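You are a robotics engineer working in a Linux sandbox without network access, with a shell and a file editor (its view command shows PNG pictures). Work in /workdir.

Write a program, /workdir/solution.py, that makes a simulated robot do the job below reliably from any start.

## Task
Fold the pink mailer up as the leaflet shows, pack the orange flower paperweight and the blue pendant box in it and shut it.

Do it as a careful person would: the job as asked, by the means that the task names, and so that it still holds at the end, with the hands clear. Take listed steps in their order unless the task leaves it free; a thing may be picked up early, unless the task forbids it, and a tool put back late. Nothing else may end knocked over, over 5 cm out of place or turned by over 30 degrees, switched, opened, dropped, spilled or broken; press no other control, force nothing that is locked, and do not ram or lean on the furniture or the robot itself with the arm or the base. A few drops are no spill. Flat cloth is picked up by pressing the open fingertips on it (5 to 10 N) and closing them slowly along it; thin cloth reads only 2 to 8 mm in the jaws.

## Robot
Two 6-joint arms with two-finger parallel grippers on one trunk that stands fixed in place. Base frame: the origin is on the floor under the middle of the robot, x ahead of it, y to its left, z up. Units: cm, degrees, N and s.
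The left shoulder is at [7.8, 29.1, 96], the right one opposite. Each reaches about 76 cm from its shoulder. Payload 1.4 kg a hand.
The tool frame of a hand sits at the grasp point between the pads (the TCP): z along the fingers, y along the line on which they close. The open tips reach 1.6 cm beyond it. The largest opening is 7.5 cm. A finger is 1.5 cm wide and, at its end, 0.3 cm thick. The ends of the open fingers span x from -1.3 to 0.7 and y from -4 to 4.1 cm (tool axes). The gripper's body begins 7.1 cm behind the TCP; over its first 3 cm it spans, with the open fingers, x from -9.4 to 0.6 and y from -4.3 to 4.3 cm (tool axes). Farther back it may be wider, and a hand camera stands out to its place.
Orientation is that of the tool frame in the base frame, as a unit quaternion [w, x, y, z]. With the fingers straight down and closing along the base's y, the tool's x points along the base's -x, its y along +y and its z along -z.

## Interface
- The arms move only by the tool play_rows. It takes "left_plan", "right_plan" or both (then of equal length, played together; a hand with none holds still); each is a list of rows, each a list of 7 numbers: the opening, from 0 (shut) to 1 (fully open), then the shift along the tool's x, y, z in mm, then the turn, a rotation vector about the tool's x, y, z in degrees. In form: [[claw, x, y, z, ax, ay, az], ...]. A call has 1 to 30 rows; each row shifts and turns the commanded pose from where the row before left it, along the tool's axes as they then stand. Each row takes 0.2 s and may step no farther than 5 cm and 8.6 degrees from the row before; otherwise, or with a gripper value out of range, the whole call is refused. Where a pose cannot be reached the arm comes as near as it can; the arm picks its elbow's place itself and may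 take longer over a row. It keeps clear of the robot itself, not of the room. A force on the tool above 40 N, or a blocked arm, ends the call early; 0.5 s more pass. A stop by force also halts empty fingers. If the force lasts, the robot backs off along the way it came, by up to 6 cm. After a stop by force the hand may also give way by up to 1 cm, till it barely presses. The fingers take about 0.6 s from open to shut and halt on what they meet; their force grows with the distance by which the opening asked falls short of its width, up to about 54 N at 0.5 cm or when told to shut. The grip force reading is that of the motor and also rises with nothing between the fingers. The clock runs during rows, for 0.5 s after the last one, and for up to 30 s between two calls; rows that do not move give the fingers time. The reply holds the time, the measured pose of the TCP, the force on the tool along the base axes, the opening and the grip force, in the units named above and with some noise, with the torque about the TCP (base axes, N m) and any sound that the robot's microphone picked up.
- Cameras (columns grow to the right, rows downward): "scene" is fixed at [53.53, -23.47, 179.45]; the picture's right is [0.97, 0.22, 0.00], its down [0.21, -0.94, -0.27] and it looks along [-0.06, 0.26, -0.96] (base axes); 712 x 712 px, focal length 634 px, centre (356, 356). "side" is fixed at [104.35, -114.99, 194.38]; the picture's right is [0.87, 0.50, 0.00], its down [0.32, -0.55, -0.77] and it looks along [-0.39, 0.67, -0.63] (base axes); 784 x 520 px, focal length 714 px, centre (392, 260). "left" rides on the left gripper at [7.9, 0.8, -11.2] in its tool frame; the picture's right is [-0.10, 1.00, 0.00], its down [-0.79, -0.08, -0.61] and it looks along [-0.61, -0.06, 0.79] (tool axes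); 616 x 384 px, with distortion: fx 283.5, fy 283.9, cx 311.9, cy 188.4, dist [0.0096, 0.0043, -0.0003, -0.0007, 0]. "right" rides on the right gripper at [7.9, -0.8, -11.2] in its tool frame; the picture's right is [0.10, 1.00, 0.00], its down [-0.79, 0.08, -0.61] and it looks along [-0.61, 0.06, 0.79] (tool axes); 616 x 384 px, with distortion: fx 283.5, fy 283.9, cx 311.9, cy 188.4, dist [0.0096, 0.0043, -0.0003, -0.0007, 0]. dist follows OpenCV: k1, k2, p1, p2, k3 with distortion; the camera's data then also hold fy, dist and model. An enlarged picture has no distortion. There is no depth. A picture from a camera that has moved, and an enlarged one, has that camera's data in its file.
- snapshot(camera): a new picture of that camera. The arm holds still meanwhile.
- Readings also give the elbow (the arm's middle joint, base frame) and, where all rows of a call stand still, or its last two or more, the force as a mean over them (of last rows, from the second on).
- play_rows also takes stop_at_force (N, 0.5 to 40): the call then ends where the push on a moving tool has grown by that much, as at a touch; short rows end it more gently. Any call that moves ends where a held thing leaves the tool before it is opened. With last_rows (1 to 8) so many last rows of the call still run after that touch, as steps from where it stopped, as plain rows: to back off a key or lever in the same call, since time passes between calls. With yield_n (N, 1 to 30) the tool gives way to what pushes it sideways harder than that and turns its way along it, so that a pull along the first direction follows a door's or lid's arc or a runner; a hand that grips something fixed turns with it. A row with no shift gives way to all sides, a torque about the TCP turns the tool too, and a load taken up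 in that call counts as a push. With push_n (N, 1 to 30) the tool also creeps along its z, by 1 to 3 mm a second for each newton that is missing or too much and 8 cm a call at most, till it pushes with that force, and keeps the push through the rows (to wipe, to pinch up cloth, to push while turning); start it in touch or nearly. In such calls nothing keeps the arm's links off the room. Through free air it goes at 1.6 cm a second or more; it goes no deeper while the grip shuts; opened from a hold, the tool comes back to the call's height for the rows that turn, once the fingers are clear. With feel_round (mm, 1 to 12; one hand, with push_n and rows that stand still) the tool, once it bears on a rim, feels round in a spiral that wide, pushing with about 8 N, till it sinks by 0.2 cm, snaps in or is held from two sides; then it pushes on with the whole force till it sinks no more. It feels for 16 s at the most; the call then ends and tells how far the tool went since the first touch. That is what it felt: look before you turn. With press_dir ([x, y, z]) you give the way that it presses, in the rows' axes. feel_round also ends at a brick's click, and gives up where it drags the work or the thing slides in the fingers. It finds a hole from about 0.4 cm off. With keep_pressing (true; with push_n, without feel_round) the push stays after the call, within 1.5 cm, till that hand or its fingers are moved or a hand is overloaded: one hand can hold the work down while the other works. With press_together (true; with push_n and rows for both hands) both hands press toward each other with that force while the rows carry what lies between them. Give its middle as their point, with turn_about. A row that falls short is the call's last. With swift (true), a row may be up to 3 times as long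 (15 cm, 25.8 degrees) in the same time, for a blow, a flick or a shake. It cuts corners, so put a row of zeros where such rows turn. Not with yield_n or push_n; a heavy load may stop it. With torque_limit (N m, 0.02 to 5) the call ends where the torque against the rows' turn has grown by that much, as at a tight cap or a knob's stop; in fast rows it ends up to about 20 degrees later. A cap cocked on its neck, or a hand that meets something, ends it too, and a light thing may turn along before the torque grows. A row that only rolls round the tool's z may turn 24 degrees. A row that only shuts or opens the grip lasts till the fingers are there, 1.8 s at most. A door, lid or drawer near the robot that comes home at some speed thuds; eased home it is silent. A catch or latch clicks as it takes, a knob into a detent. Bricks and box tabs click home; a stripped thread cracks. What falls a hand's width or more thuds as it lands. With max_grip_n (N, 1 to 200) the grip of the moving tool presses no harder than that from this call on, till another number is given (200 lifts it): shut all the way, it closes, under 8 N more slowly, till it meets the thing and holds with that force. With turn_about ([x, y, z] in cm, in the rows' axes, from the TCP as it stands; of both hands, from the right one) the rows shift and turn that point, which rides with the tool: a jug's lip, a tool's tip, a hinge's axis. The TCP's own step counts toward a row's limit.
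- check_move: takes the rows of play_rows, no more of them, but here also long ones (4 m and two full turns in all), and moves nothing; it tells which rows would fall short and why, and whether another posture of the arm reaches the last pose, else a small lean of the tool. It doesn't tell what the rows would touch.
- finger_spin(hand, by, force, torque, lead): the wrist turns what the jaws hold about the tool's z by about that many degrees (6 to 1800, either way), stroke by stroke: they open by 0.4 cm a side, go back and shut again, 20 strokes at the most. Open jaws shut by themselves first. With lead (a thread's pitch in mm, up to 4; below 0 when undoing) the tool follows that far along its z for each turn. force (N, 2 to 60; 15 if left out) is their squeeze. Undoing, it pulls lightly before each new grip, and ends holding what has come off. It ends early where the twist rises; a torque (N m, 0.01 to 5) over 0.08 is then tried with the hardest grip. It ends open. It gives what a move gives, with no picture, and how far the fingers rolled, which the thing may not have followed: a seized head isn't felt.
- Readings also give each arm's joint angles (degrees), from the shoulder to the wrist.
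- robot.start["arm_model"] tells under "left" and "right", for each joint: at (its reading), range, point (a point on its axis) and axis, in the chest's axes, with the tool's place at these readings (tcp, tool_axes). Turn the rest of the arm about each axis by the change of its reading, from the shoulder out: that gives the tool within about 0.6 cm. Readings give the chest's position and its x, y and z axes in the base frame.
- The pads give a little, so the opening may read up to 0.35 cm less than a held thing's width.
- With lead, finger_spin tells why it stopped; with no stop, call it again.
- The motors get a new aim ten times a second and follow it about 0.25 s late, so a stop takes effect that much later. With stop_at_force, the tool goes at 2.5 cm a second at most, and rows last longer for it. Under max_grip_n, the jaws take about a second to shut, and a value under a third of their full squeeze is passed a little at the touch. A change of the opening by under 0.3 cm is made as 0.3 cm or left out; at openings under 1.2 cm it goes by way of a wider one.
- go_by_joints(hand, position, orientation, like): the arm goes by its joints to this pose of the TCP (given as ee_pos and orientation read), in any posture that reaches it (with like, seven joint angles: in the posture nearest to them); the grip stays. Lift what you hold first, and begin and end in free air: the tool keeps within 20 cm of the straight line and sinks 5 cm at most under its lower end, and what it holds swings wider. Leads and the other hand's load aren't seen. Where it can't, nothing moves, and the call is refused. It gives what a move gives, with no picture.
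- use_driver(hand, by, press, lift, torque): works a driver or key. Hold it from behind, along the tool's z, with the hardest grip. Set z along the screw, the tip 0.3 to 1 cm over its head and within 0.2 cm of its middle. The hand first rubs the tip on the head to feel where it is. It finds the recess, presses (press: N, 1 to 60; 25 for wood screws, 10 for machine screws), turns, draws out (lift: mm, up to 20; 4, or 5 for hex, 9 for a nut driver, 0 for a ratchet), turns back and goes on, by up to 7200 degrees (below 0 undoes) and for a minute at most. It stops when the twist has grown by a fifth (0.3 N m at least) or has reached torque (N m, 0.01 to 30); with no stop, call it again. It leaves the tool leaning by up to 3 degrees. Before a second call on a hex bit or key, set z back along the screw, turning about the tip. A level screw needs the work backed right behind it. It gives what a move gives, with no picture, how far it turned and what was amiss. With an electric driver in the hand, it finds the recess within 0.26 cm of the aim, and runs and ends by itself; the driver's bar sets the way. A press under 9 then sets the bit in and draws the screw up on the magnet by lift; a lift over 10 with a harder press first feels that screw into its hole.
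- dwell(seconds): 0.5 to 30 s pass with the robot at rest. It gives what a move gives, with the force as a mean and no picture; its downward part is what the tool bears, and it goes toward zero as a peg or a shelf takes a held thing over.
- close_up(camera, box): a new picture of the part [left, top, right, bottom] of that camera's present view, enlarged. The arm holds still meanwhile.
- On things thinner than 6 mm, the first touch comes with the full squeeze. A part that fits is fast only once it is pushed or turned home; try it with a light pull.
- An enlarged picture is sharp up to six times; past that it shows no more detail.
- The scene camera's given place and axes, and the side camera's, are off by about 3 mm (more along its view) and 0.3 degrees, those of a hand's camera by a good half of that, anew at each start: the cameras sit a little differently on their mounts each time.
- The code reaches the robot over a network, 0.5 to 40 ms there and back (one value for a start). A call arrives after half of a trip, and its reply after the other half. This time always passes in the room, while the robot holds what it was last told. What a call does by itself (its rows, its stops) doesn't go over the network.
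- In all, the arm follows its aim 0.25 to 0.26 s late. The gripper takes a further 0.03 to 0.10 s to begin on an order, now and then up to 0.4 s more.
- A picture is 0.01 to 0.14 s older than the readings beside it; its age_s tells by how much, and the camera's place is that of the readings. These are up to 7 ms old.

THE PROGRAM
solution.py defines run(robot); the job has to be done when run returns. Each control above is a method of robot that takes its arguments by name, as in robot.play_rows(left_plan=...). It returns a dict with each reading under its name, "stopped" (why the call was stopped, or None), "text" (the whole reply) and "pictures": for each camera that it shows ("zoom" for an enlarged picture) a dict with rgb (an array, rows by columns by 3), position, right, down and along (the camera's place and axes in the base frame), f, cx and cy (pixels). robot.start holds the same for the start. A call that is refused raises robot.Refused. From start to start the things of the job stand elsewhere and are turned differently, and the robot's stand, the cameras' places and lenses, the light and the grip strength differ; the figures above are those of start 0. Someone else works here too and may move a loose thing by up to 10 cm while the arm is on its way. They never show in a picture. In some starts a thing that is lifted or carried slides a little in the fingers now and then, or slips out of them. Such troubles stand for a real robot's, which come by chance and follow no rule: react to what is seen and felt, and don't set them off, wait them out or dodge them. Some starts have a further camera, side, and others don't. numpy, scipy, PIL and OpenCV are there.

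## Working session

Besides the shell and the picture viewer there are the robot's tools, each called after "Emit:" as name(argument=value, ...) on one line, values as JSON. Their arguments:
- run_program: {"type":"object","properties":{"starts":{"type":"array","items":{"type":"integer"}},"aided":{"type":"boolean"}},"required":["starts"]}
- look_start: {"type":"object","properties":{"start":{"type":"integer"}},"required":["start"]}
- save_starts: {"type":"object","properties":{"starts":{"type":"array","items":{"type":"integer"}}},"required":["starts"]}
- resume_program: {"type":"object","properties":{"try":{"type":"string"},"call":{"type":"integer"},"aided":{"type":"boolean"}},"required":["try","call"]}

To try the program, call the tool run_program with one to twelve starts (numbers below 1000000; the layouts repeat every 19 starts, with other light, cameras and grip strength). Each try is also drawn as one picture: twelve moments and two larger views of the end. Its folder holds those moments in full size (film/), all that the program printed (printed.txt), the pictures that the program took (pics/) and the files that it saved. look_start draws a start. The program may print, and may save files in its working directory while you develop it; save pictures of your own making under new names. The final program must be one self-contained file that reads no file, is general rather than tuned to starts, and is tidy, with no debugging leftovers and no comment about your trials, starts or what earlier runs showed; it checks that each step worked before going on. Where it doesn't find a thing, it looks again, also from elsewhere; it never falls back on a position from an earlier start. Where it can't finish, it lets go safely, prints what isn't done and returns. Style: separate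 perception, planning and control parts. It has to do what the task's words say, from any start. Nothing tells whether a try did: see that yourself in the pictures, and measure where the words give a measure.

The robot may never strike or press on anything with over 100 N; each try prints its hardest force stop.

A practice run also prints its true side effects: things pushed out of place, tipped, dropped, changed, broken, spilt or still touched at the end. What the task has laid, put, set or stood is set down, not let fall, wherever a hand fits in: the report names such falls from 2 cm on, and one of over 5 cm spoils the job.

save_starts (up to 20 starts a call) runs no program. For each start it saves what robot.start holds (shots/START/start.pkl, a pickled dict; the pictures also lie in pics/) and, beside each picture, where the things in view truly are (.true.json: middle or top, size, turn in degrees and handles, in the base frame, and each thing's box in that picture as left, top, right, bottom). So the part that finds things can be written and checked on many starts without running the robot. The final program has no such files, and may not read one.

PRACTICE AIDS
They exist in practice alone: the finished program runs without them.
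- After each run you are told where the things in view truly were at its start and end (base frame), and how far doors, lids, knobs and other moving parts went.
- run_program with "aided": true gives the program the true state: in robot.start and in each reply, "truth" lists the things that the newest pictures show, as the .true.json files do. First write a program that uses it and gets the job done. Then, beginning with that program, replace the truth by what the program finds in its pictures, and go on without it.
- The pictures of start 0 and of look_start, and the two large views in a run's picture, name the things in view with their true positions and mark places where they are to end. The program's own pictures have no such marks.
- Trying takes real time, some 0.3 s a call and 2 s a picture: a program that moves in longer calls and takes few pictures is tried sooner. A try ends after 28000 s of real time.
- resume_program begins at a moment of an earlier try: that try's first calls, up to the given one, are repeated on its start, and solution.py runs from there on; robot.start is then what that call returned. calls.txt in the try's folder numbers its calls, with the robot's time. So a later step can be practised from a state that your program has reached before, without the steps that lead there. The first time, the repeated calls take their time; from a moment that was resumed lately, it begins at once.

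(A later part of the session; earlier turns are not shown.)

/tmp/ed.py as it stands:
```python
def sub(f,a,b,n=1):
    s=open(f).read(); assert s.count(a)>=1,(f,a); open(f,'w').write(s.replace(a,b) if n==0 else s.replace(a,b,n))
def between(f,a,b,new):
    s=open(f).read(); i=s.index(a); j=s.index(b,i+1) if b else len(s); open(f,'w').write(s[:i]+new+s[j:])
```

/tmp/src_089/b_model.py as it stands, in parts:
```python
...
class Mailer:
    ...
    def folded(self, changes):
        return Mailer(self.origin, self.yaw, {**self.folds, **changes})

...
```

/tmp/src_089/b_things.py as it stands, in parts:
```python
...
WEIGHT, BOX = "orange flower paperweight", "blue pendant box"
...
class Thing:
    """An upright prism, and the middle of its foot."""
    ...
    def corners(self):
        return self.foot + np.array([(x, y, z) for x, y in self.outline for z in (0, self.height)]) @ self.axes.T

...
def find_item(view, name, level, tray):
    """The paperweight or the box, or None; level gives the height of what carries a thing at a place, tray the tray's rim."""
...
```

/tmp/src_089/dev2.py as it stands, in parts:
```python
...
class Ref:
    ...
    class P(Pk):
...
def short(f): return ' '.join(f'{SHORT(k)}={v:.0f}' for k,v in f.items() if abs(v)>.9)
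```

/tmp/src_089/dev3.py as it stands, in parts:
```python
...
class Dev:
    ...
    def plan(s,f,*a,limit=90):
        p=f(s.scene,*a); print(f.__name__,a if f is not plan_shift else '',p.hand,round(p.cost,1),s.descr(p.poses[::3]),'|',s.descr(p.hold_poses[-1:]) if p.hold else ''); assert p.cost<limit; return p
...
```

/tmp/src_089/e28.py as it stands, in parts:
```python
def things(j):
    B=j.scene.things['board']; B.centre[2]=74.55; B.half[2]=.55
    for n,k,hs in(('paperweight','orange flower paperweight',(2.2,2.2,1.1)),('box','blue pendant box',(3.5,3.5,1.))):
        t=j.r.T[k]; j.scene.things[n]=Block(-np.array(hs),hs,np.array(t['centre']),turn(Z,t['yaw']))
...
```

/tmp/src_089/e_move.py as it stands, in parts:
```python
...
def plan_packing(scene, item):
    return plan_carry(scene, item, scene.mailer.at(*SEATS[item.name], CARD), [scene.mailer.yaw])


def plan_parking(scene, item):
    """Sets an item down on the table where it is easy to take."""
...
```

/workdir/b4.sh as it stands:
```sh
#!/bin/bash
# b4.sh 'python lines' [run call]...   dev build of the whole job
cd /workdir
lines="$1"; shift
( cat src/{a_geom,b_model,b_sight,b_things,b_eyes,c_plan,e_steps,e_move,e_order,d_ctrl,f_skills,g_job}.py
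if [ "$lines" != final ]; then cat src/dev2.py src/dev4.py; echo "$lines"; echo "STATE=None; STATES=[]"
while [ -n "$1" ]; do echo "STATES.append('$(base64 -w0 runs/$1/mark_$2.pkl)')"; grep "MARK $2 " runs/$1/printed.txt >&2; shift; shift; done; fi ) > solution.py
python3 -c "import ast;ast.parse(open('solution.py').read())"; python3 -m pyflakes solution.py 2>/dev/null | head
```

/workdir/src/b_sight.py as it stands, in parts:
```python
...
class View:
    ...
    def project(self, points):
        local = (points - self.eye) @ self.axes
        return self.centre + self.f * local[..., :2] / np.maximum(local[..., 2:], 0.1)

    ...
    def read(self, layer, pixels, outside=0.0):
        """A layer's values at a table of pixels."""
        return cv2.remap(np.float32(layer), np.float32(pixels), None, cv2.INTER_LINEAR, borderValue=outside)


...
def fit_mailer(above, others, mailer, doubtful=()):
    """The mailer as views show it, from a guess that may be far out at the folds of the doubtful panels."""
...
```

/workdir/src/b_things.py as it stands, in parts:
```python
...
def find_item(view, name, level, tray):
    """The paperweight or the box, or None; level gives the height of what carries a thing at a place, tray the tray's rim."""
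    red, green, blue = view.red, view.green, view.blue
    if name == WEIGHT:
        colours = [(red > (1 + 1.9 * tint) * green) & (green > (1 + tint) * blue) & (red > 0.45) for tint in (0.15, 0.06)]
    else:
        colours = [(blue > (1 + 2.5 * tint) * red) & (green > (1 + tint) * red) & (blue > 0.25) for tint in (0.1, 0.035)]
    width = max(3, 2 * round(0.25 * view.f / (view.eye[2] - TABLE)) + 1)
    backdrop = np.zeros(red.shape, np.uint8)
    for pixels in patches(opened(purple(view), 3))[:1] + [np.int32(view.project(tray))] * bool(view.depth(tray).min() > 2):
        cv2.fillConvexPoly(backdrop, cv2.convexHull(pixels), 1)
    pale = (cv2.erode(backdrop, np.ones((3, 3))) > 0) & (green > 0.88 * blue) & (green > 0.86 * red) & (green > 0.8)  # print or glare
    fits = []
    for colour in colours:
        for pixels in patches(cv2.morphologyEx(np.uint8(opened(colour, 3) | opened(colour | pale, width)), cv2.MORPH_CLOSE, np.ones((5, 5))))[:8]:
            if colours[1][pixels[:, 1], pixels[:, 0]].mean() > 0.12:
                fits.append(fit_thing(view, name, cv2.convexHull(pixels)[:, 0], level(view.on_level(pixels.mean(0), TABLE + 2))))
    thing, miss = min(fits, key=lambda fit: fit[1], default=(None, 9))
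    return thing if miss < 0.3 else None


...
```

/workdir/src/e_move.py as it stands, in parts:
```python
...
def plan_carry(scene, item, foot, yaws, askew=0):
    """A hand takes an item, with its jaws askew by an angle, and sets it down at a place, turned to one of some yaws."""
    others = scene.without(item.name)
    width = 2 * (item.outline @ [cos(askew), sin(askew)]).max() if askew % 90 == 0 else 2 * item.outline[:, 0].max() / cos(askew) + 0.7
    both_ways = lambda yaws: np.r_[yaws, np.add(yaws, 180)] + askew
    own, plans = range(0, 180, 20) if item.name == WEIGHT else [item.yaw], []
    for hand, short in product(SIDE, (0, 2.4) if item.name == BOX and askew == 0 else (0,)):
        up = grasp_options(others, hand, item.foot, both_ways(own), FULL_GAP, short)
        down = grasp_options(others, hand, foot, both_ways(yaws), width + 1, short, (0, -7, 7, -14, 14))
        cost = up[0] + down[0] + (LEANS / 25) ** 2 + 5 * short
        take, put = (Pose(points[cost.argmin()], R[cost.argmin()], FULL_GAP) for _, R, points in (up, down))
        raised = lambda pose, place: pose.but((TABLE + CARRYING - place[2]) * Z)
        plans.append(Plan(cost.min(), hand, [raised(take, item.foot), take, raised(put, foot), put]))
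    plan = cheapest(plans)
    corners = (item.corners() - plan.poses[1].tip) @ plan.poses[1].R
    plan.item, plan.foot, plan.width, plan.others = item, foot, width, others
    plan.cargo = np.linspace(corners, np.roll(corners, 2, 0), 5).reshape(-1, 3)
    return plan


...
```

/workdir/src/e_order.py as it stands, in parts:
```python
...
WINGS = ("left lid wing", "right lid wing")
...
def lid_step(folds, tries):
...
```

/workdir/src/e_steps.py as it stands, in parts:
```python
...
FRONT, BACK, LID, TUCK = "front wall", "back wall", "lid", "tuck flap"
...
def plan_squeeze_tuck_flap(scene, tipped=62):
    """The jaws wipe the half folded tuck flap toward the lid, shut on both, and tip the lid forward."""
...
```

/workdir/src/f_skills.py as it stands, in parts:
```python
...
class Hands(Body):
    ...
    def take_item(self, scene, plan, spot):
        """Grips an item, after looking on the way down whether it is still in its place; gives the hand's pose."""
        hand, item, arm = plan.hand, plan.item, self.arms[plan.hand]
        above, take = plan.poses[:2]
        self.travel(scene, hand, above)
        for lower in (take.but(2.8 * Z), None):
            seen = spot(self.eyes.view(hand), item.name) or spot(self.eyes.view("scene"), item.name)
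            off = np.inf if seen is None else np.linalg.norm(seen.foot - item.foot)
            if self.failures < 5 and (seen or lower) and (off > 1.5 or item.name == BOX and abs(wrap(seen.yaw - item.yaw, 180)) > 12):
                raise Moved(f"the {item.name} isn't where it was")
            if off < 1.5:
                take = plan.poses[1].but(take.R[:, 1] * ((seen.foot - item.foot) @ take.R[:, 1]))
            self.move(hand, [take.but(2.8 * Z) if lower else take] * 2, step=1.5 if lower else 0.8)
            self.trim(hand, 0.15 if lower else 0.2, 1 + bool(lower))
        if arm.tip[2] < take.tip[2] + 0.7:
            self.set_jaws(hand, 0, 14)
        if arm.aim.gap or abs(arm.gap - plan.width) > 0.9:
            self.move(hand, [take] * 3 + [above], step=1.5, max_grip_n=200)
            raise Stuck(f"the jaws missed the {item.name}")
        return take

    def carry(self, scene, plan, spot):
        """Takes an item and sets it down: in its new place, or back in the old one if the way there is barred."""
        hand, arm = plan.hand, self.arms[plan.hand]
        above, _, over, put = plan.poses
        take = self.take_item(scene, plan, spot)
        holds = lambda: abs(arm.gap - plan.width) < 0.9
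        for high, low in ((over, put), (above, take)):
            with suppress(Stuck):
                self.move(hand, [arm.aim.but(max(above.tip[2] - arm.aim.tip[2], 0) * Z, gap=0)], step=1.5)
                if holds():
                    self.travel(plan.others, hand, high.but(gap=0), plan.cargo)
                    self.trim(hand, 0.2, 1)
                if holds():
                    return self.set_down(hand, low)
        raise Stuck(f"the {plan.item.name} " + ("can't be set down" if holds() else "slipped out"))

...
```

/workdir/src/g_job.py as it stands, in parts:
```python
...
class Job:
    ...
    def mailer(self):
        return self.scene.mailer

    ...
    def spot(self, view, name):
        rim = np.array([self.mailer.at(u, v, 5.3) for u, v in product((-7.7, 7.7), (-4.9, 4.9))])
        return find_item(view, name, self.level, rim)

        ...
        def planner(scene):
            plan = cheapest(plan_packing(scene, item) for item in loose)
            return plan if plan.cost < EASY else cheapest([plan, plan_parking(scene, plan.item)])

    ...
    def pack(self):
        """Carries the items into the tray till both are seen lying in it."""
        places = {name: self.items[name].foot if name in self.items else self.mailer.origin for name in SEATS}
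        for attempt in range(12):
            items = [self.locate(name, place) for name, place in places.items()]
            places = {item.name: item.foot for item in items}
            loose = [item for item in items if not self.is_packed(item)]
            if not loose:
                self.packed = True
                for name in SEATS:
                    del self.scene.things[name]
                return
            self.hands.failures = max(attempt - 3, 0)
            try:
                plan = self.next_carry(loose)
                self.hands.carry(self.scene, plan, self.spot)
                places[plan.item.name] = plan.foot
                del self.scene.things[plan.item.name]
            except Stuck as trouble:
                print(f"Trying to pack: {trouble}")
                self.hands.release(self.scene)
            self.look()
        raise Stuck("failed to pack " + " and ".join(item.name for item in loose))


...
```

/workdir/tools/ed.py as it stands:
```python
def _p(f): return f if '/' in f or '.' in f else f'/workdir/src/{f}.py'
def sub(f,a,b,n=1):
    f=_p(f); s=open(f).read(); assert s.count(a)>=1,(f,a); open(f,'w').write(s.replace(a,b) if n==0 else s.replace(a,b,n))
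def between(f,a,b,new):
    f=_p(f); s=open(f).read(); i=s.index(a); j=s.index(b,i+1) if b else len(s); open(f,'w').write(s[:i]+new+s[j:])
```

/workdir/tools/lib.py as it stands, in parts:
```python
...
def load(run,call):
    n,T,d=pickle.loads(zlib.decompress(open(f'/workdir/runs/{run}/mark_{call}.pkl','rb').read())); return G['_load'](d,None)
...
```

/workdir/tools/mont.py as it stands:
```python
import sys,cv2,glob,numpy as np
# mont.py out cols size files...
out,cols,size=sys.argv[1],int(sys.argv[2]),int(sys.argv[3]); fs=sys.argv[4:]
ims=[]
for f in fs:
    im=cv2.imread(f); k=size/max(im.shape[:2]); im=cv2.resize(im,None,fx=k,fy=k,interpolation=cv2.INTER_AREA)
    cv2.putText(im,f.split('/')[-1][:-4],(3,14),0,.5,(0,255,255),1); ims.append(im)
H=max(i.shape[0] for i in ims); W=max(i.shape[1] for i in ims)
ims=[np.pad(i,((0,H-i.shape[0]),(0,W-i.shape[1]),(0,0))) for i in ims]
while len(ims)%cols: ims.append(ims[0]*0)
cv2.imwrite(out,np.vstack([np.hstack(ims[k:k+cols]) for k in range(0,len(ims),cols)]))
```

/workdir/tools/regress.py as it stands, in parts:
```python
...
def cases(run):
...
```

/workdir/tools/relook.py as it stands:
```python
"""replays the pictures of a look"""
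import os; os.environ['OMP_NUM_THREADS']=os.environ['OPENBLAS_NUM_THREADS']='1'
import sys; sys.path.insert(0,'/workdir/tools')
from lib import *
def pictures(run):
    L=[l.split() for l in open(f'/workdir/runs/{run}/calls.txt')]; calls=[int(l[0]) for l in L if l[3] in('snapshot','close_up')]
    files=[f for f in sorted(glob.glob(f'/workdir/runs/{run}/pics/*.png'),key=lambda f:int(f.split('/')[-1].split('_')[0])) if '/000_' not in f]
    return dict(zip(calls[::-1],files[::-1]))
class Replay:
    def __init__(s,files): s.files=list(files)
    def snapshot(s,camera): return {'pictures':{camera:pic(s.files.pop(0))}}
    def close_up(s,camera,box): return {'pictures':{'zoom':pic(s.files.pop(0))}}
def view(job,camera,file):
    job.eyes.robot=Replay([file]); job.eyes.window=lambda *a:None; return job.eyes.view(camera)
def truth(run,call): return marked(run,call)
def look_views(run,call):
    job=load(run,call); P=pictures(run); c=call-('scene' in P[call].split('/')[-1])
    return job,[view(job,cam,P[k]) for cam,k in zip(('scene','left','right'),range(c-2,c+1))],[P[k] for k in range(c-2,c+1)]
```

```bash
cd /workdir; ./py 300 <<'EOF'
from relook import *
run='089_start38'; job=load(run,602); P=pictures(run)
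print({k:v.split('/')[-1] for k,v in P.items() if 603<=k<=613})
for k,it in job.items.items(): print(k,it.foot,it.yaw)
T=pickle.loads(zlib.decompress(open(f'/workdir/runs/{run}/mark_602.pkl','rb').read()))[1]
for k in (WEIGHT,BOX): print(k,T[k])
for c,cam in((606,'right'),(607,'scene')):
    v=view(job,cam,P[c]); s=job.spot(v,WEIGHT); print(c,s and (s.foot,))
import subprocess; subprocess.run(['python3','tools/mont.py','pics/m.png','2','616',P[606],P[607]])
job=load('089_start46',513); 
for k,it in job.items.items(): print(k,it.foot,it.yaw)
p=plan_packing(job.scene,job.items[BOX]); print(p.cost,p.width); p=plan_parking(job.scene,job.items[BOX]); print(p.cost,p.width)
EOF
```

```text
{613: '656_scene.png', 612: '655_zoom.png', 611: '654_zoom.png', 610: '653_zoom.png', 607: '650_scene.png', 606: '649_right.png', 604: '647_zoom.png', 603: '646_zoom.png'}
blue pendant box [ 62.15 -14.97  75.1 ] 61.14871176023003
orange flower paperweight [53.38 -9.22 75.1 ] 1.4379845673978564
orange flower paperweight {'name': 'orange flower paperweight', 'centre': [53.4, -9.9, 76.2], 'size': [4.4, 4.4, 2.2], 'yaw': -124.0, 'tilt': 0, 'foot_top_z': [75.1, 77.3]}
blue pendant box {'name': 'blue pendant box', 'centre': [62.1, -15.8, 76.1], 'size': [5.0, 7.0, 2.0], 'yaw': -119.0, 'tilt': 0, 'foot_top_z': [75.1, 77.1]}
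606 None
607 None
blue pendant box [60.85 -5.53 75.1 ] 7.06504113925563
orange flower paperweight [43.23 10.16 74.3 ] 73.68372055956463
244.9232459235933 5.0
42.514146450234016 6.173181392530234
```

View /workdir/pics/m.png

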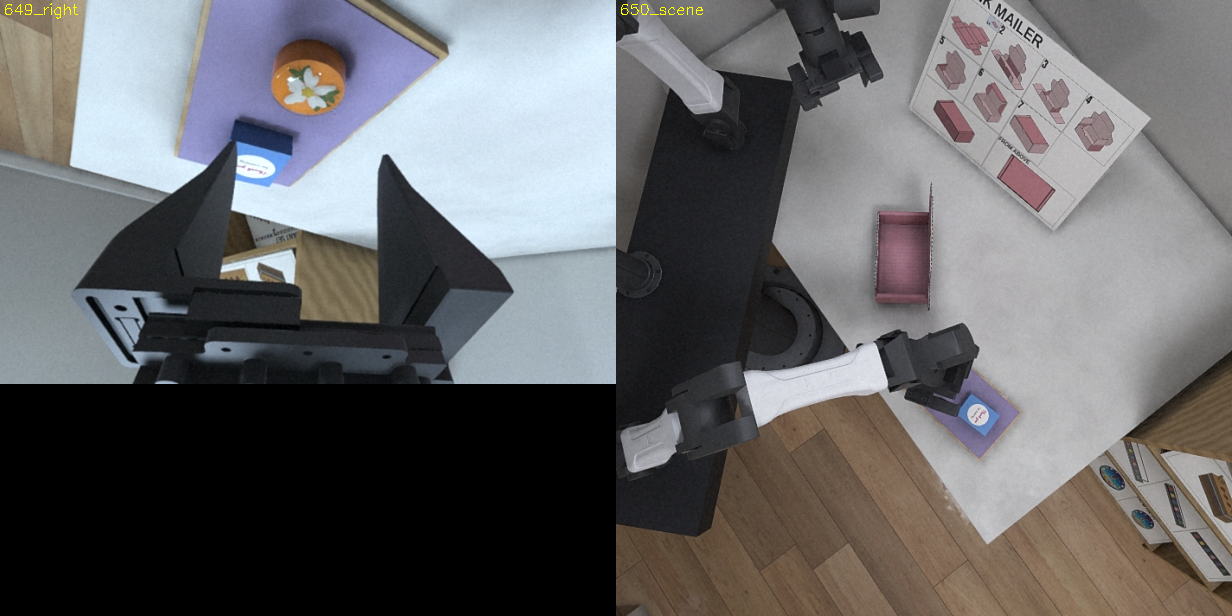

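```bash
cd /workdir; ./py 300 <<'EOF'
from relook import *
import lib
run='089_start38'; job=load(run,602); P=pictures(run)
v=view(job,'right',P[606])
g=find_item.__globals__; f0=g['fit_thing']
def spy(view,name,pixels,level):
    t,m=f0(view,name,pixels,level); print(len(pixels),pixels.min(0),pixels.max(0),t.foot,round(m,2),level); return t,m
g['fit_thing']=spy
print(job.spot(v,WEIGHT))
t=Thing(WEIGHT,(53.4,-9.9,75.1),0); px=v.project(t.corners()); print(px.min(0),px.max(0), v.eye)
for x,y in((305,50),(305,45),(340,65),(280,70),(285,85),(330,100)): print(x,y,v.red[y,x].round(2),v.green[y,x].round(2),v.blue[y,x].round(2))
EOF
```

```text
27 [272  52] [343 114] [53.83 -9.56 75.1 ] 0.32 75.1
18 [7 3] [ 88 166] [ 51.43 -24.7   74.  ] 1.89 74.0
16 [223 230] [377 321] [ 95.18 -14.78  74.  ] 19.55 74.0
29 [271  52] [344 114] [53.79 -9.57 75.1 ] 0.31 75.1
11 [351   0] [446  60] [50.91 -4.97 75.1 ] 0.88 75.1
16 [176   0] [211 150] [ 52.14 -15.74  75.1 ] 1.3 75.1
12 [220 269] [246 279] [148.24 -45.7   74.  ] 1.77 74.0
9 [261 272] [280 281] [156.21 -35.39  74.  ] 0.9 74.0
None
[261.45  37.61] [337.77 121.18] [40.68 -7.5  88.92]
305 50 0.38 0.22 0.13
305 45 0.33 0.19 0.11
340 65 0.45 0.26 0.17
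280 70 0.81 0.5 0.26
285 85 0.91 0.57 0.28
330 100 0.43 0.46 0.31
```

```bash
cd /workdir; ./py 60 <<'EOF'
from ed import *
sub('b_things','''(green > (1 + tint) * blue) & (red > 0.45) for tint in (0.15, 0.06)]''','''(green > (1 + tint) * blue) & (red > least) for tint, least in ((0.15, 0.45), (0.06, 0.45), (0.15, 0.22))]''')
sub('b_things','''(green > (1 + tint) * red) & (blue > 0.25) for tint in (0.1, 0.035)]''','''(green > (1 + tint) * red) & (blue > least) for tint, least in ((0.1, 0.25), (0.035, 0.25), (0.1, 0.13))]''')
sub('f_skills','''            if self.failures < 5 and (seen or lower) and (off > 1.5''','''            if self.failures < (5 if seen else 2) and (seen or lower) and (off > 1.5''')
sub('f_skills','''        if arm.aim.gap or abs(arm.gap - plan.width) > 0.9:''','''        if arm.aim.gap or not plan.is_held(arm.gap):''')
sub('f_skills','''        holds = lambda: abs(arm.gap - plan.width) < 0.9
''','''        holds = lambda: plan.is_held(arm.gap)
''')
sub('e_move','''    plan.item, plan.foot, plan.width, plan.others = item, foot, width, others
''','''    plan.item, plan.foot, plan.others = item, foot, others
    plan.is_held = lambda gap: 2 * item.outline[:, 0].max() - 0.9 < gap < width + 0.9
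''')
sub('g_job','''        for attempt in range(12):
            items =''','''        self.hands.failures = 0
        for _ in range(12):
            items =''')
sub('g_job','''            self.hands.failures = max(attempt - 3, 0)
''','')
sub('g_job','''                del self.scene.things[plan.item.name]
            except Stuck as trouble:
                print(f"Trying to pack: {trouble}")
''','''                del self.scene.things[plan.item.name]
                self.hands.failures = 0
            except Stuck as trouble:
                print(f"Trying to pack: {trouble}")
                self.hands.failures += 1
''')
EOF
grep -n "\.width" src/[a-g]_*.py tools/dry.py tools/off2.py; ./b4.sh ''; ./py 300 <<'EOF'
from relook import *
run='089_start38'; job=load(run,602); P=pictures(run)
v=view(job,'right',P[606]); s=job.spot(v,WEIGHT); print(s.foot); s=job.spot(v,BOX); print(s and (s.foot,s.yaw))
EOF
cat /tmp/regress1.txt; cat tools/off2.py | head -40
```

```text
tools/dry.py:38:            above,take,over,put=plan.poses; hand=plan.hand; H.travel(scene,hand,above); H.arms[hand].gap=plan.width; H.travel(plan.others,hand,over.but(gap=0),plan.cargo); H.set_down(hand,put)
[53.51 -9.44 75.1 ]
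(array([ 62.66, -15.02,  75.1 ]), np.float64(69.04721677321447))
"""offline: solution.py with a kinematic robot that shows the start pictures (catches typos only)"""
import pickle,sys,numpy as np,time,os,types
os.chdir('/tmp'); mod=types.ModuleType('sol'); sys.modules['sol']=mod; G=mod.__dict__
exec(compile(open('/workdir/solution.py').read(),'solution.py','exec'),G)
from scipy.spatial.transform import Rotation as Ro
class Fake:
    Refused=RuntimeError
    def __init__(s,n): s.start=pickle.load(open(f'/workdir/shots/{n}/start.pkl','rb')); s.r=dict(s.start)
    def play_rows(s,**kw):
        for h in('left','right'):
            if h+'_plan' in kw:
                assert 0<len(kw[h+'_plan'])<=30
                p=np.array(s.r[h+'_ee_pos'],float); R=Ro.from_quat(np.roll(s.r[h+'_orientation'],-1))
                for row in kw[h+'_plan']:
                    assert np.linalg.norm(row[1:4])<=50 and np.linalg.norm(row[4:])<=8.6
                    p=p+R.apply(row[1:4])/10; R=R*Ro.from_rotvec(row[4:],degrees=True)
                s.r.update({h+'_ee_pos':p,h+'_orientation':np.roll(R.as_quat(),1),h+'_finger_gap':max(row[0]*7.5,.3)})
        return s.r
    def go_by_joints(s,hand,position,orientation): s.r.update({hand+'_ee_pos':np.array(position),hand+'_orientation':np.array(orientation)}); return s.r
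    def dwell(s,seconds): return s.r
    def snapshot(s,camera): return s.start
    def close_up(s,camera,box): return {'pictures':{'zoom':s.start['pictures'][camera]}}
if __name__=='__main__':
    t=time.time(); G['run'](Fake(sys.argv[1] if sys.argv[1:] else 9)); print('cpu',round(time.time()-t,1))
```

```bash
cd /workdir; sed -i 's/H.arms\[hand\].gap=plan.width/H.arms[hand].gap=5/' tools/dry.py; ./b4.sh 'UNTIL=0' && python3 tools/off2.py 9 2>&1 | grep -v '^$' | tail -4 | cut -c1-200;  ./b4.sh "TRACE=('shut_lid','squeeze_flap')" 089_start39 776 089_start41 652; ./py 200 <<'EOF'
from lib import *
for run,c in(('089_start39',776),('089_start41',652),('089_start39',806),('089_start39',828),('089_start44',732),('089_start46',None)):
    if c is None: continue
    job=load(run,c); f=job.mailer.folds; s=lid_step(f,Counter()); p=s.planner(job.scene); print(run,c,short({k:f[k] for k in (LID,TUCK,*WINGS)}),s.name,p.hand,round(p.cost), round(plan_squeeze_tuck_flap(job.scene).cost))
EOF
```

```text
   calibrate 0.88 cpu 14.4
LOOK [ 41.58  21.44 -85.53]  cpu 2.3
MARK 58  stage 0 t 0.0 real 28
cpu 28.4
089_start39 776 L=-2 TF=45 LLW=92 RLW=94 fold in the tuck flap left 8 8
089_start41 652 L=28 TF=85 LLW=88 RLW=89 shut the lid left 0 7
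089_start39 806 L=40 TF=80 LLW=92 RLW=93 shut the lid left 0 5
089_start39 828 L=53 TF=60 LLW=93 RLW=94 fold in the tuck flap right 7 7
089_start44 732 TF=49 LLW=92 RLW=85 fold in the tuck flap left 11 11MARK 776  stage 8 t 0 real 2971
MARK 652  stage 8 t 0 real 2653
```

Emit:
resume_program(try="089_start39", call=776, aided=true)

```text
start 39: the program ran to its end; ended at 1640 s after 70 calls; force stops 0; side effects: none; picture: runs/092_start39/film.png
truly, at the start (base frame, cm): pink mailer middle [38.4, 5.9, 74.1], turned -64.0 degrees; orange flower paperweight middle [62.3, -12.0, 76.2], turned -70.0 degrees; pink mailer inside top [38.8, 6.1, 74.3], turned -64.0 degrees; blue pendant box middle [72.1, -8.4, 76.1], turned -65.0 degrees; pink mailer left outer wall middle [33.4, 16.3, 74.1], turned to -0.0 degrees (shut 90.0, open 0.0); pink mailer left front ear middle [26.8, 12.2, 74.1], turned to -0.0 degrees (shut 90.0, open 0.0); pink mailer left wall top middle [32.1, 18.9, 74.1], turned to -0.0 degrees (shut 90.0, open 0.0); pink mailer left inner wall middle [30.8, 21.6, 74.1], turned to -0.0 degrees (shut 90.0, open 0.0); pink mailer left back ear middle [40.6, 18.9, 74.1], turned to 0.0 degrees (shut 90.0, open 0.0); pink mailer front wall middle [31.4, 2.5, 74.1], turned to 0.0 degrees (shut 90.0, open 0.0); pink mailer right front ear middle [36.2, -7.1, 74.1], turned to -0.0 degrees (shut 90.0, open 0.0); pink mailer right inner wall middle [46.0, -9.7, 74.1], turned to -0.0 degrees (shut 90.0, open 0.0); pink mailer back wall middle [45.5, 9.3, 74.1], turned to -0.0 degrees (shut 90.0, open 0.0); pink mailer right wall top middle [44.8, -7.1, 74.1], turned to -0.0 degrees (shut 90.0, open 0.0); pink mailer right outer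 wall middle [43.5, -4.4, 74.1], turned to -0.0 degrees (shut 90.0, open 0.0); pink mailer left lid wing middle [48.2, 21.4, 74.1], turned to 0.0 degrees (shut 90.0, open 0.0)
truly, at the end (base frame, cm): pink mailer middle [44.9, 11.5, 74.1], turned -82.0 degrees; orange flower paperweight middle [45.9, 7.9, 75.4], turned -52.0 degrees; pink mailer inside top [45.3, 11.6, 74.3], turned -82.0 degrees; blue pendant box middle [44.7, 14.5, 75.3], turned -82.0 degrees; pink mailer left wall top middle [43.7, 19.9, 79.5], turned to 81.0 degrees (shut 90.0, open 0.0); pink mailer left outer wall middle [43.7, 20.3, 76.8], turned to 89.5 degrees (shut 90.0, open 0.0); pink mailer left lid wing middle [43.9, 19.1, 77.3], turned to 91.2 degrees (shut 90.0, open 0.0); pink mailer left inner wall middle [43.8, 19.6, 77.0], turned to 98.1 degrees (shut 90.0, open 0.0); pink mailer lid middle [44.9, 11.5, 79.2], turned to 91.3 degrees (shut 90.0, open 0.0); pink mailer front wall middle [39.8, 10.8, 76.8], turned to 89.2 degrees (shut 90.0, open 0.0); pink mailer tuck flap middle [40.1, 10.8, 76.7], turned to 88.2 degrees (shut 90.0, open 0.0); pink mailer back wall middle [49.9, 12.2, 76.8], turned to 91.3 degrees (shut 90.0, open 0.0); mailer leaflet middle [63.1, 40.2, 87.3], turned -39.0 degrees; pink mailer right wall top middle [46.1, 3.1, 79.5], turned to 81.4 degrees (shut 90.0, open 0.0); pink mailer right lid wing middle [46.0, 4.0, 77.3], turned to 92.8 degrees (shut 90.0, open 0.0); pink mailer right front ear middle [43.2, 2.7, 76.7], turned to 89.4 degrees (shut 90.0, open 0.0)
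truly, parts that move: pink mailer left outer wall turns from 90 (shut) to 0 (open) degrees: -0 at the start, -0 to 89.5 on the way, 89.5 at the end; pink mailer left front ear turns from 90 (shut) to 0 (open) degrees: -0 at the start, -0 to 89.5 on the way, 89.4 at the end; pink mailer left wall top turns from 90 (shut) to 0 (open) degrees: -0 at the start, -0 to 81 on the way, 81 at the end; pink mailer left inner wall turns from 90 (shut) to 0 (open) degrees: -0 at the start, -0 to 98.2 on the way, 98.1 at the end; pink mailer left back ear turns from 90 (shut) to 0 (open) degrees: 0 at the start, 0 to 89.5 on the way, 89.5 at the end; pink mailer front wall turns from 90 (shut) to 0 (open) degrees: 0 at the start, 0 to 90.5 on the way, 89.2 at the end; pink mailer right front ear turns from 90 (shut) to 0 (open) degrees: -0 at the start, -0 to 89.4 on the way, 89.4 at the end; pink mailer right inner wall turns from 90 (shut) to 0 (open) degrees: -0 at the start, -0 to 97.7 on the way, 97.7 at the end
STAGE tuck the lid in
STEP fold in the tuck flap call 776
  plan left 8
   in_place [ 0.    0.02 -0.06] 0.93 209
LOOK [ 44.3   11.73 -82.98] FW=92 BW=91 L=31 TF=83 RFE=100 RBE=92 ROW=91 RWT=52 RIW=102 RLW=94 LFE=88 LBE=88 LOW=90 LWT=86 LIW=104 LLW=91 cpu 13.5
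TRUE [ 45.   11.6 -83. ] FW=90 BW=91 L=31 TF=80 RFE=89 RBE=89 ROW=90 RWT=81 RIW=98 RLW=93 LFE=89 LBE=90 LOW=90 LWT=81 LIW=98 LLW=91 | err [-0.7   0.13  0.02] RFE=11 RBE=3 RWT=-29 RIW=4 LWT=5 LIW=6
MARK 800  stage 8 t 0 real 81
STEP shut the lid call 800
  plan left 0
   in_place [-0.02  0.03  0.3 ] 0.86 73
LOOK [ 44.21  11.61 -81.94] FW=90 BW=92 L=91 TF=121 RFE=100 RBE=92 ROW=90 RWT=53 RIW=102 RLW=72 LFE=88 LBE=88 LOW=90 LWT=86 LIW=104 LLW=64 cpu 15.6
TRUE [ 44.9  11.5 -82. ] FW=89 BW=91 L=91 TF=88 RFE=89 RBE=89 ROW=90 RWT=81 RIW=98 RLW=93 LFE=89 LBE=90 LOW=90 LWT=81 LIW=98 LLW=91 | err [-0.69  0.11  0.06] TF=33 RFE=11 RBE=3 RWT=-28 RIW=4 RLW=-21 LWT=5 LIW=6 LLW=-27
MARK 846  stage 8 t 0 real 186
```

Emit:
resume_program(try="089_start41", call=652, aided=true)

```text
start 41: the program ran to its end; ended at 1326 s after 54 calls; force stops 0; side effects: none; picture: runs/093_start41/film.png
truly, at the start (base frame, cm): pink mailer middle [41.2, 17.9, 74.1], turned -63.0 degrees; orange flower paperweight middle [43.4, -19.4, 76.2], turned -81.0 degrees; pink mailer inside top [41.6, 18.1, 74.3], turned -63.0 degrees; blue pendant box middle [53.8, -17.8, 76.1], turned -76.0 degrees; pink mailer front wall middle [34.3, 14.3, 74.1], turned to 0.0 degrees (shut 90.0, open 0.0); pink mailer left front ear middle [29.5, 23.9, 74.1], turned to -0.0 degrees (shut 90.0, open 0.0); pink mailer left outer wall middle [35.9, 28.1, 74.1], turned to -0.0 degrees (shut 90.0, open 0.0); pink mailer right front ear middle [39.3, 4.8, 74.1], turned to -0.0 degrees (shut 90.0, open 0.0); pink mailer left wall top middle [34.6, 30.8, 74.1], turned to -0.0 degrees (shut 90.0, open 0.0); pink mailer back wall middle [48.2, 21.5, 74.1], turned to -0.0 degrees (shut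 90.0, open 0.0); pink mailer right outer wall middle [46.5, 7.7, 74.1], turned to -0.0 degrees (shut 90.0, open 0.0); pink mailer left back ear middle [43.1, 30.9, 74.1], turned to 0.0 degrees (shut 90.0, open 0.0); pink mailer left inner wall middle [33.2, 33.3, 74.1], turned to -0.0 degrees (shut 90.0, open 0.0); pink mailer right wall top middle [47.8, 5.0, 74.1], turned to -0.0 degrees (shut 90.0, open 0.0); pink mailer right back ear middle [52.9, 11.9, 74.1], turned to 0.0 degrees (shut 90.0, open 0.0); pink mailer right inner wall middle [49.2, 2.4, 74.1], turned to -0.0 degrees (shut 90.0, open 0.0)
truly, at the end (base frame, cm): pink mailer middle [43.2, 14.3, 74.1], turned -89.0 degrees; orange flower paperweight middle [43.3, 10.3, 75.4], turned -12.0 degrees; pink mailer inside top [43.6, 14.3, 74.3], turned -89.0 degrees; blue pendant box middle [43.5, 16.7, 75.3], turned -88.0 degrees; pink mailer left wall top middle [43.0, 22.8, 79.5], turned to 87.3 degrees (shut 90.0, open 0.0); pink mailer left lid wing middle [43.1, 22.0, 77.5], turned to 88.7 degrees (shut 90.0, open 0.0); pink mailer left outer wall middle [43.0, 23.1, 76.8], turned to 89.5 degrees (shut 90.0, open 0.0); pink mailer left inner wall middle [43.0, 22.4, 76.9], turned to 91.9 degrees (shut 90.0, open 0.0); pink mailer lid middle [43.3, 14.3, 79.4], turned to 89.6 degrees (shut 90.0, open 0.0); pink mailer tuck flap middle [38.3, 14.2, 77.0], turned to 90.0 degrees (shut 90.0, open 0.0); pink mailer front wall middle [38.0, 14.2, 76.8], turned to 89.3 degrees (shut 90.0, open 0.0); pink mailer back wall middle [48.3, 14.4, 76.8], turned to 91.2 degrees (shut 90.0, open 0.0); purple gift board middle [49.3, -18.5, 74.5], turned -81.0 degrees; pink mailer right wall top middle [43.4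, 5.8, 79.5], turned to 82.2 degrees (shut 90.0, open 0.0); pink mailer right lid wing middle [43.4, 6.5, 77.5], turned to 88.8 degrees (shut 90.0, open 0.0); pink mailer right inner wall middle [43.4, 6.1, 77.0], turned to 97.0 degrees (shut 90.0, open 0.0)
truly, parts that move: pink mailer front wall turns from 90 (shut) to 0 (open) degrees: 0 at the start, 0 to 90.6 on the way, 89.3 at the end; pink mailer left front ear turns from 90 (shut) to 0 (open) degrees: -0 at the start, -0 to 89.4 on the way, 89.4 at the end; pink mailer left outer wall turns from 90 (shut) to 0 (open) degrees: -0 at the start, -0 to 89.5 on the way, 89.5 at the end; pink mailer right front ear turns from 90 (shut) to 0 (open) degrees: -0 at the start, -0 to -0 on the way, -0 at the end; pink mailer left wall top turns from 90 (shut) to 0 (open) degrees: -0 at the start, -0 to 87.3 on the way, 87.3 at the end; pink mailer back wall turns from 90 (shut) to 0 (open) degrees: -0 at the start, -0 to 91.5 on the way, 91.2 at the end; pink mailer right outer wall turns from 90 (shut) to 0 (open) degrees: -0 at the start, -0 to 89.5 on the way, 89.5 at the end; pink mailer left back ear turns from 90 (shut) to 0 (open) degrees: 0 at the start, 0 to 0 on the way, 0 at the end
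STAGE tuck the lid in
STEP shut the lid call 652
  plan left 0
   in_place [ 0.   -0.   -0.04] 0.56 133
LOOK [ 43.15  14.07 -89.03] FW=90 BW=92 L=91 TF=84 RFE=78 RBE=89 ROW=90 RWT=53 RIW=100 RLW=64 LFE=92 LBE=91 LOW=91 LWT=73 LIW=103 LLW=75 cpu 15.8
TRUE [ 43.2  14.3 -89. ] FW=89 BW=91 L=90 TF=90 RFE=90 RBE=89 ROW=90 RWT=82 RIW=97 RLW=89 LFE=89 LBE=89 LOW=90 LWT=87 LIW=92 LLW=89 | err [-0.05 -0.23 -0.03] TF=-6 RFE=-11 RWT=-29 RIW=3 RLW=-25 LWT=-14 LIW=11 LLW=-13
MARK 706  stage 8 t 0 real 110
```

```bash
cd /workdir; python3 tools/log.py 092_start39 777 846 left | grep -v "^[0-9]* [a-z_>]*travel" | cut -c1-200; cat /tmp/regress1.txt
```

```text
779 squeeze_flap>trim |L 0.3,6.0,20.6 lag -0.3,0.1,-0.2 ld 0,0,0 f 0,2,-0 g 5.49/0 || 0.1,0.7,1 t0 FW=90 BW=90 TF=45 RFE=89 RBE=89 ROW=90 RWT=81 RIW=98 RLW=93 LFE=89 LBE=89 LOW=90 LWT=81 LIW=98 LLW=91
781 squeeze_flap>trim |L 0.0,6.0,20.5 lag -0.0,0.1,-0.1 ld 0,0,0 f -0,0,-2 g 5.49/0 || 0.1,0.7,1 t0 
783 squeeze_flap>work |L -0.4,2.9,11.7 lag 0.4,0.9,-0.2 ld -0,-0,-3 f -2,-7,-5 g 3.54/1 || -0.1,1.3,-2 t0 BW=91 L=11 TF=134
785 steer>work |L -0.4,2.9,11.6 lag 0.4,0.9,-0.2 ld -0,-0,-3 f -2,-6,-4 g 3.51/2 || -0.1,1.3,-2 t0 
787 steer>work |L -0.3,3.1,11.7 lag 0.3,0.7,-0.2 ld 0,1,-4 f -1,-5,-4 g 3.51/1 || -0.1,1.3,-2 t0 L=9 TF=136
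789 steer>work |L -0.3,3.6,11.5 lag 0.3,0.2,-0.0 ld 1,1,-5 f 1,-1,-4 g 3.54/1 || -0.1,1.3,-1 t0 L=4
791 squeeze_flap>work |L -0.5,-1.6,6.3 lag 0.5,0.7,0.6 ld 0,0,-3 f -1,0,-7 g 3.57/3 || -0.2,-0.3,-0 t0 L=60
793 squeeze_flap>wait |L -0.5,-1.5,6.3 lag 0.5,0.7,0.6 ld 0,0,-3 f -2,-1,-6 g 3.57/3 || -0.2,-0.3,-0 t0 
795 squeeze_flap>work |L 0.1,-3.8,14.2 lag -0.1,0.0,-0.5 ld 0,0,0 f -3,-4,1 g 6.54/0 || 0.5,0.7,-1 t0 L=31 TF=80
803 shut_lid>trim |L 0.3,-2.0,16.1 lag -0.3,0.1,-0.3 ld 0,0,0 f 4,6,0 g 7.50/0 || 0.2,0.7,-0 t0 
805 shut_lid>trim |L 0.0,-1.8,16.0 lag -0.0,-0.1,-0.2 ld 0,0,0 f -1,-1,-3 g 7.50/0 || 0.2,0.7,-0 t0 
807 shut_lid |L -0.1,-2.1,11.2 lag 0.1,0.2,-0.4 ld 0,0,0 f -1,-0,-3 g 7.50/0 || 0.2,0.7,-0 t0 
809 steer>work |L -0.1,-3.3,9.5 lag 0.1,-0.1,0.0 ld 0,0,-2 f -5,-7,-1 g 7.50/0 || 0.2,0.7,-0 t0 L=49
811 steer>work |L -0.2,-2.9,9.7 lag 0.2,0.5,-0.2 ld 0,-0,-2 f 5,8,-1 g 5.31/0 || 0.2,-0.1,1 t0 L=47 TF=88
813 steer>work |L -0.2,-2.8,9.6 lag 0.2,0.3,-0.1 ld 0,0,-2 f 4,8,-1 g 5.40/0 || 0.2,-0.1,1 t0 
815 steer>work |L -0.2,-2.5,9.5 lag 0.2,0.5,-0.1 ld 0,1,-4 f 4,7,-2 g 4.29/0 || 0.2,-0.1,1 t0 L=49 TF=102
817 steer>work |L -0.2,-2.3,9.4 lag 0.2,0.3,0.0 ld 0,1,-4 f 4,7,-2 g 4.29/1 || 0.3,0.3,1 t0 
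819 steer>work |L -0.1,-1.6,9.4 lag 0.1,0.1,-0.0 ld 1,1,-4 f -1,-1,-6 g 3.30/2 || 0.3,0.5,1 t0 L=51 TF=121
821 steer>work |L -0.0,-2.3,7.7 lag 0.0,0.0,0.2 ld 1,2,-5 f -3,-6,-3 g 3.33/4 || 0.2,0.9,-0 t0 L=66
823 steer>work |L -0.0,-2.7,6.3 lag 0.0,-0.0,0.2 ld 1,1,-6 f -3,-4,-1 g 3.69/3 || 0.2,0.9,1 t0 L=77 TF=110
825 steer>work |L -0.1,-3.0,6.1 lag 0.1,-0.5,0.0 ld 1,1,-5 f 5,5,-3 g 4.59/1 || 0.3,1.0,1 t0 L=80 TF=98
827 steer>work |L -0.0,-3.0,6.1 lag 0.0,-0.4,0.0 ld 1,1,-5 f 4,4,-3 g 4.59/1 || 0.3,1.0,1 t0 
829 steer>work |L 0.0,-3.1,5.4 lag -0.0,-0.5,0.2 ld 1,0,-6 f 4,5,-3 g 4.59/1 || 0.3,1.0,1 t0 L=90 TF=89
831 steer>work |L 0.0,-3.2,5.4 lag -0.0,-0.3,0.2 ld 1,-0,-5 f 2,3,-2 g 4.59/0 || 0.3,1.0,1 t0 
833 steer>work |L 0.1,-3.3,5.4 lag -0.1,-0.3,0.2 ld 1,-1,-5 f 4,3,-2 g 4.59/1 || 0.3,1.0,1 t0 
835 steer>work |L 0.1,-3.6,5.5 lag -0.1,0.0,0.1 ld 1,-1,-4 f 3,4,-0 g 4.59/1 || 0.3,0.7,1 t0 
837 shut_lid>work |L 0.2,-3.8,5.1 lag -0.2,0.2,0.5 ld 0,0,-18 f -3,-2,-18 g 4.56/0 || 0.3,0.6,1 t0 
839 shut_lid>wait |L 0.1,-3.8,5.1 lag -0.1,0.2,0.5 ld 0,0,-18 f -3,-1,-17 g 4.56/0 || 0.3,0.6,1 t0 
841 shut_lid>work |L 0.1,-5.0,9.7 lag -0.1,0.1,-0.0 ld 0,0,0 f 0,-0,3 g 7.38/0 || 0.3,0.6,1 t0 
089_start45 110 1s [-0.1  0.1  0.3] LOW=20 []
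089_start45 142 3s [-0.1  0.1  0.5] LOW=32 []
089_start45 158 2s [-0.1  0.1 -0.2] LOW=32 []
089_start45 191 5s [-0.1  0.1  0.3] LOW=31 [LOW=1]
089_start45 207 7s [-0.1  0.1  0.3] LOW=31 []
089_start45 239 8s [-0.   0.2  0.1] LOW=31 []
089_start45 273 8s [-0.   0.2 -0.3] LOW=31 []
089_start45 303 2s [-0.   0.2 -0.4] LOW=31 []
089_start45 332 2s [-0.   0.2  0.4] LOW=31 []
089_start45 410 6s [-0.1  0.2 -0.1] LOW=29 LIW=52 []
089_start45 486 14s [-0.   0.2 -0.1] LIW=100 []
089_start45 542 6s [-0.   0.2  0.4] LFE=-16 LIW=100 [LFE=90]
089_start45 608 12s [-0.1  0.2  0.6] RFE=15 LFE=20 LIW=36 [RFE=89 LFE=72]
089_start45 659 15s [0.  0.2 0.4] RFE=6 LFE=20 LIW=24 [RFE=89 LFE=72]
089_start45 725 15s [-0.1  0.2  0.1] LIW=15 []
089_start45 743 13s [-0.1  0.2  0.1] RFE=11 LIW=14 [RFE=89]
089_start41 110 6s [-0.  -0.3  0.4] LOW=10 []
089_start41 124 5s [-0.1 -0.2 -0.5] LOW=10 []
089_start41 155 6s [-0.  -0.3 -0.5] LOW=10 []
089_start41 171 2s [-0.  -0.2  0.2] LOW=9 LIW=26 [LIW=21]
089_start41 187 8s [-0.  -0.2  0.1] LOW=8 LIW=26 [LIW=21]
089_start41 221 8s [-0.1 -0.3 -0.3] LOW=8 LIW=26 [LIW=21]
089_start41 256 8s [-0.1 -0.2 -0.4] LOW=8 LIW=26 [LIW=21]
089_start41 301 3s [-0.  -0.3 -0.6] LIW=24 [LIW=21]
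089_start41 331 2s [-0.  -0.2 -0.2] LIW=23 [LIW=21]
089_start41 394 16s [-0.  -0.2 -0.1] RFE=15 LIW=21 [RFE=89 LIW=21]
089_start41 457 15s [ 0.  -0.2 -0. ] RFE=-8 [RFE=90]
089_start41 526 4s [-0.  -0.3  0.4] RFE=-5 [RFE=89]
089_start41 571 7s [-0.  -0.2  0.3] RFE=10 [RFE=90]
089_start41 613 4s [-0.  -0.2  0.3] RFE=7 [RFE=90]
089_start41 638 1s [ 0.  -0.2 -0.6] RFE=11 [RFE=90]
089_start41 652 7s [ 0.  -0.2 -0.3] RFE=11 [RFE=90]
089_start41 672 8s [-0.1 -0.2 -0.5] L=24 TF=-20 RFE=11 RLW=-23 LLW=-13 [L=68 TF=103 RFE=90 RLW=89 LLW=88]
089_start48 341 2s [-0.8  0.4  0.3] RLW=6 []
089_start48 375 1s [-0.8  0.4 -0.1] RLW=6 []
089_start48 404 2s [-0.8  0.4 -0.1] RLW=6 []
089_start48 587 13s [-0.8  0.4  0.7] RFE=-9 [RFE=90]
089_start48 775 4s [-0.7  0.5 -0.2] RFE=-8 [RFE=90]
089_start48 787 23s [-0.8  0.5  0.2] L=-5 RFE=-8 [L=33 RFE=90]
089_start48 807 19s [-0.8  0.5  0.6] RFE=-8 LFE=19 [RFE=90 LFE=89]
089_start39 555 13s [-0.7  0.1 -0. ] LFE=15 [LFE=89]
089_start39 666 6s [-0.7  0.1  0.4] LBE=-5 [LBE=89]
089_start39 686 5s [-0.7  0.1 -0.5] LFE=-7 [LFE=90]
089_start39 720 4s [-0.7  0.   0.1] RFE=15 LFE=-8 [RFE=89 LFE=89]
089_start39 741 4s [-0.7  0.1 -0.2] RFE=15 LFE=-7 [RFE=89 LFE=89]
089_start39 776 5s [-0.8 -0.  -0.5] RFE=15 [RFE=89]
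089_start39 792 32s [4.5 0.5 0.5] FW=-88 BW=13 L=13 TF=12 RFE=-25 RLW=29 LFE=-117 LLW=33 [FW=91 BW=91 L=7 TF=69 RFE=89 RLW=93 LFE=89 LLW=91]
089_start39 806 14s [-0.7  0.1 -0.3] RFE=15 LFE=-7 [RFE=89 LFE=90]
089_start39 828 17s [-0.6  0.1  0.1] RFE=14 [RFE=90]
089_start39 850 7s [-0.6  0.1 -0.1] RFE=14 LFE=-7 [RFE=90 LFE=90]
089_start39 872 15s [-0.7  0.1  0.2] RFE=14 [RFE=90]
089_start39 893 16s [-0.6  0.1  0.5] RFE=14 [RFE=90]
089_start39 914 9s [-0.6  0.1 -0.5] RFE=14 LFE=-7 [RFE=90 LFE=90]
089_start39 935 15s [-0.7  0.1 -0.4] RFE=14 LFE=-6 [RFE=90 LFE=90]
089_start46 605 5s [0.3 0.2 0.1] LBE=-7 [LBE=89]
089_start46 625 4s [0.3 0.2 0.2] LBE=-7 [LBE=89]
089_start46 648 4s [0.3 0.2 0.1] LBE=-7 [LBE=89]
089_start46 668 4s [0.2 0.2 0. ] LBE=-6 [LBE=89]
089_start46 704 4s [0.3 0.2 0.3] LBE=-6 [LBE=89]
089_start46 718 13s [0.3 0.2 0.5] L=-7 LBE=-6 [L=29 LBE=90]
089_start46 742 39s [ 18.6 -28.6 -29.5] FW=-26 LFE=-81 LBE=-57 LOW=-46 [FW=90 LFE=89 LBE=89 LOW=90]
089_start46 764 8s [0.2 0.1 0.1] TF=7 RLW=-20 LBE=-6 LLW=-44 [TF=89 RLW=90 LBE=90 LLW=92]
089_start38 226 1s [0.1 0.5 0.1] LIW=12 [LIW=21]
089_start38 242 1s [0.1 0.5 0. ] LIW=11 [LIW=21]
089_start38 276 1s [ 0.   0.5 -0.2] LIW=11 [LIW=21]
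089_start38 324 5s [-0.   0.4 -0.2] LIW=13 [LIW=21]
089_start38 368 2s [0.  0.5 0.5] LIW=12 [LIW=21]
089_start38 398 2s [0.  0.5 0.1] LIW=12 [LIW=21]
089_start38 472 39s [-4.1  7.3 -1.1] BW=-14 L=15 RFE=-88 RBE=-99 ROW=-90 RIW=-24 LFE=-35 LBE=29 LIW=99 LLW=-8 [BW=46 RFE=91 RBE=91 ROW=91 RIW=40 LFE=90 LBE=87 LIW=21]
089_start38 519 13s [0.  0.5 0.1] LIW=11 [LIW=21]
089_start38 591 13s [-0.   0.4  0.6] LFE=15 [LFE=89]
089_start38 771 4s [ 0.   0.4 -0. ] RFE=6 [RFE=90]
089_start38 816 4s [0.  0.5 0.7] LFE=-5 [LFE=89]
089_start38 848 4s [ 0.1  0.5 -0. ] RFE=6 LFE=-6 [RFE=90 LFE=90]
089_start38 884 7s [-0.   0.5  0.1] RFE=6 [RFE=90]
089_start38 916 15s [ 0.1  0.5 -0.1] TF=32 RFE=6 RLW=-18 LFE=31 LLW=-26 [TF=88 RFE=90 RLW=92 LFE=89 LLW=90]
129 looks
```

```bash
cd /workdir; grep -E "^(LOOK|MARK|STEP)" runs/089_start45/printed.txt | head -14 | cut -c1-150; ./py 400 <<'EOF'
from regress import *
C=cases('089_start45')
for run,c,g,d in C[:4]:
    job,V,F=look_views(run,c); t=truth(run,c); g=g.folded({'left outer wall':0})
    m=fit_mailer(V[0],V[1:],g,d); print(c,d,short(m.folds),'|',short(t.folds),F)
run,c,g,d=C[1]; job,V,F=look_views(run,c)
import subprocess; subprocess.run(['python3','tools/mont.py','pics/m.png','3','520',*F])
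EOF
```

```text
LOOK [  48.48   22.43 -104.75] FW=-3 L=1 TF=-1 RFE=1 RLW=-2 LBE=2 LOW=1 cpu 3.1
MARK 57  stage 0 t 0 real 145
STEP pull the blank from under the leaflet call 57
LOOK [  45.71   20.58 -105.37] FW=-3 L=1 TF=-2 RFE=1 RLW=-2 LBE=3 LOW=2 cpu 2.0
MARK 73  stage 1 t 0 real 202
STEP raise the edge of the front wall call 73
LOOK [ 41.42  18.8  -84.14] FW=-3 TF=-1 RFE=2 ROW=1 RWT=-1 RLW=-1 LBE=4 LOW=20 LLW=-4 cpu 4.2
MARK 84  stage 2 t 0 real 263
LOOK [ 40.64  18.14 -80.18] FW=-3 BW=1 RFE=2 ROW=1 RWT=-1 RIW=-1 RLW=-1 LBE=5 LOW=20 LLW=-4 cpu 2.1
MARK 94  stage 2 t 0 real 304
LOOK [ 40.77  18.13 -79.67] FW=17 BW=1 L=-1 RFE=2 ROW=2 RWT=-2 RIW=-1 LBE=5 LOW=32 LLW=-4 cpu 5.4
MARK 110  stage 2 t 0 real 373
STEP fold up the front wall call 110
LOOK [ 40.79  18.14 -79.54] FW=88 RFE=-11 ROW=1 RWT=-2 RIW=-1 LFE=-11 LBE=4 LOW=32 LLW=-4 cpu 4.2
57 [] FW=-2 TF=-1 RLW=-2 LBE=2 LOW=1 |  ['/workdir/runs/089_start45/pics/068_zoom.png', '/workdir/runs/089_start45/pics/069_zoom.png', '/workdir/runs/089_start45/pics/070_zoom.png']
73 [] FW=-3 L=1 TF=-2 RFE=1 RLW=-2 LBE=3 LOW=1 |  ['/workdir/runs/089_start45/pics/088_zoom.png', '/workdir/runs/089_start45/pics/089_zoom.png', '/workdir/runs/089_start45/pics/090_zoom.png']
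84 [] FW=-3 TF=-1 RFE=2 ROW=1 RWT=-1 RIW=-1 RLW=-1 LBE=4 LIW=36 LLW=-4 |  ['/workdir/runs/089_start45/pics/102_zoom.png', '/workdir/runs/089_start45/pics/103_zoom.png', '/workdir/runs/089_start45/pics/104_zoom.png']
94 [] FW=-3 BW=1 RFE=2 ROW=1 RWT=-1 RIW=-1 RLW=-1 LBE=5 LLW=-4 |  ['/workdir/runs/089_start45/pics/114_zoom.png', '/workdir/runs/089_start45/pics/115_zoom.png', '/workdir/runs/089_start45/pics/116_zoom.png']
```

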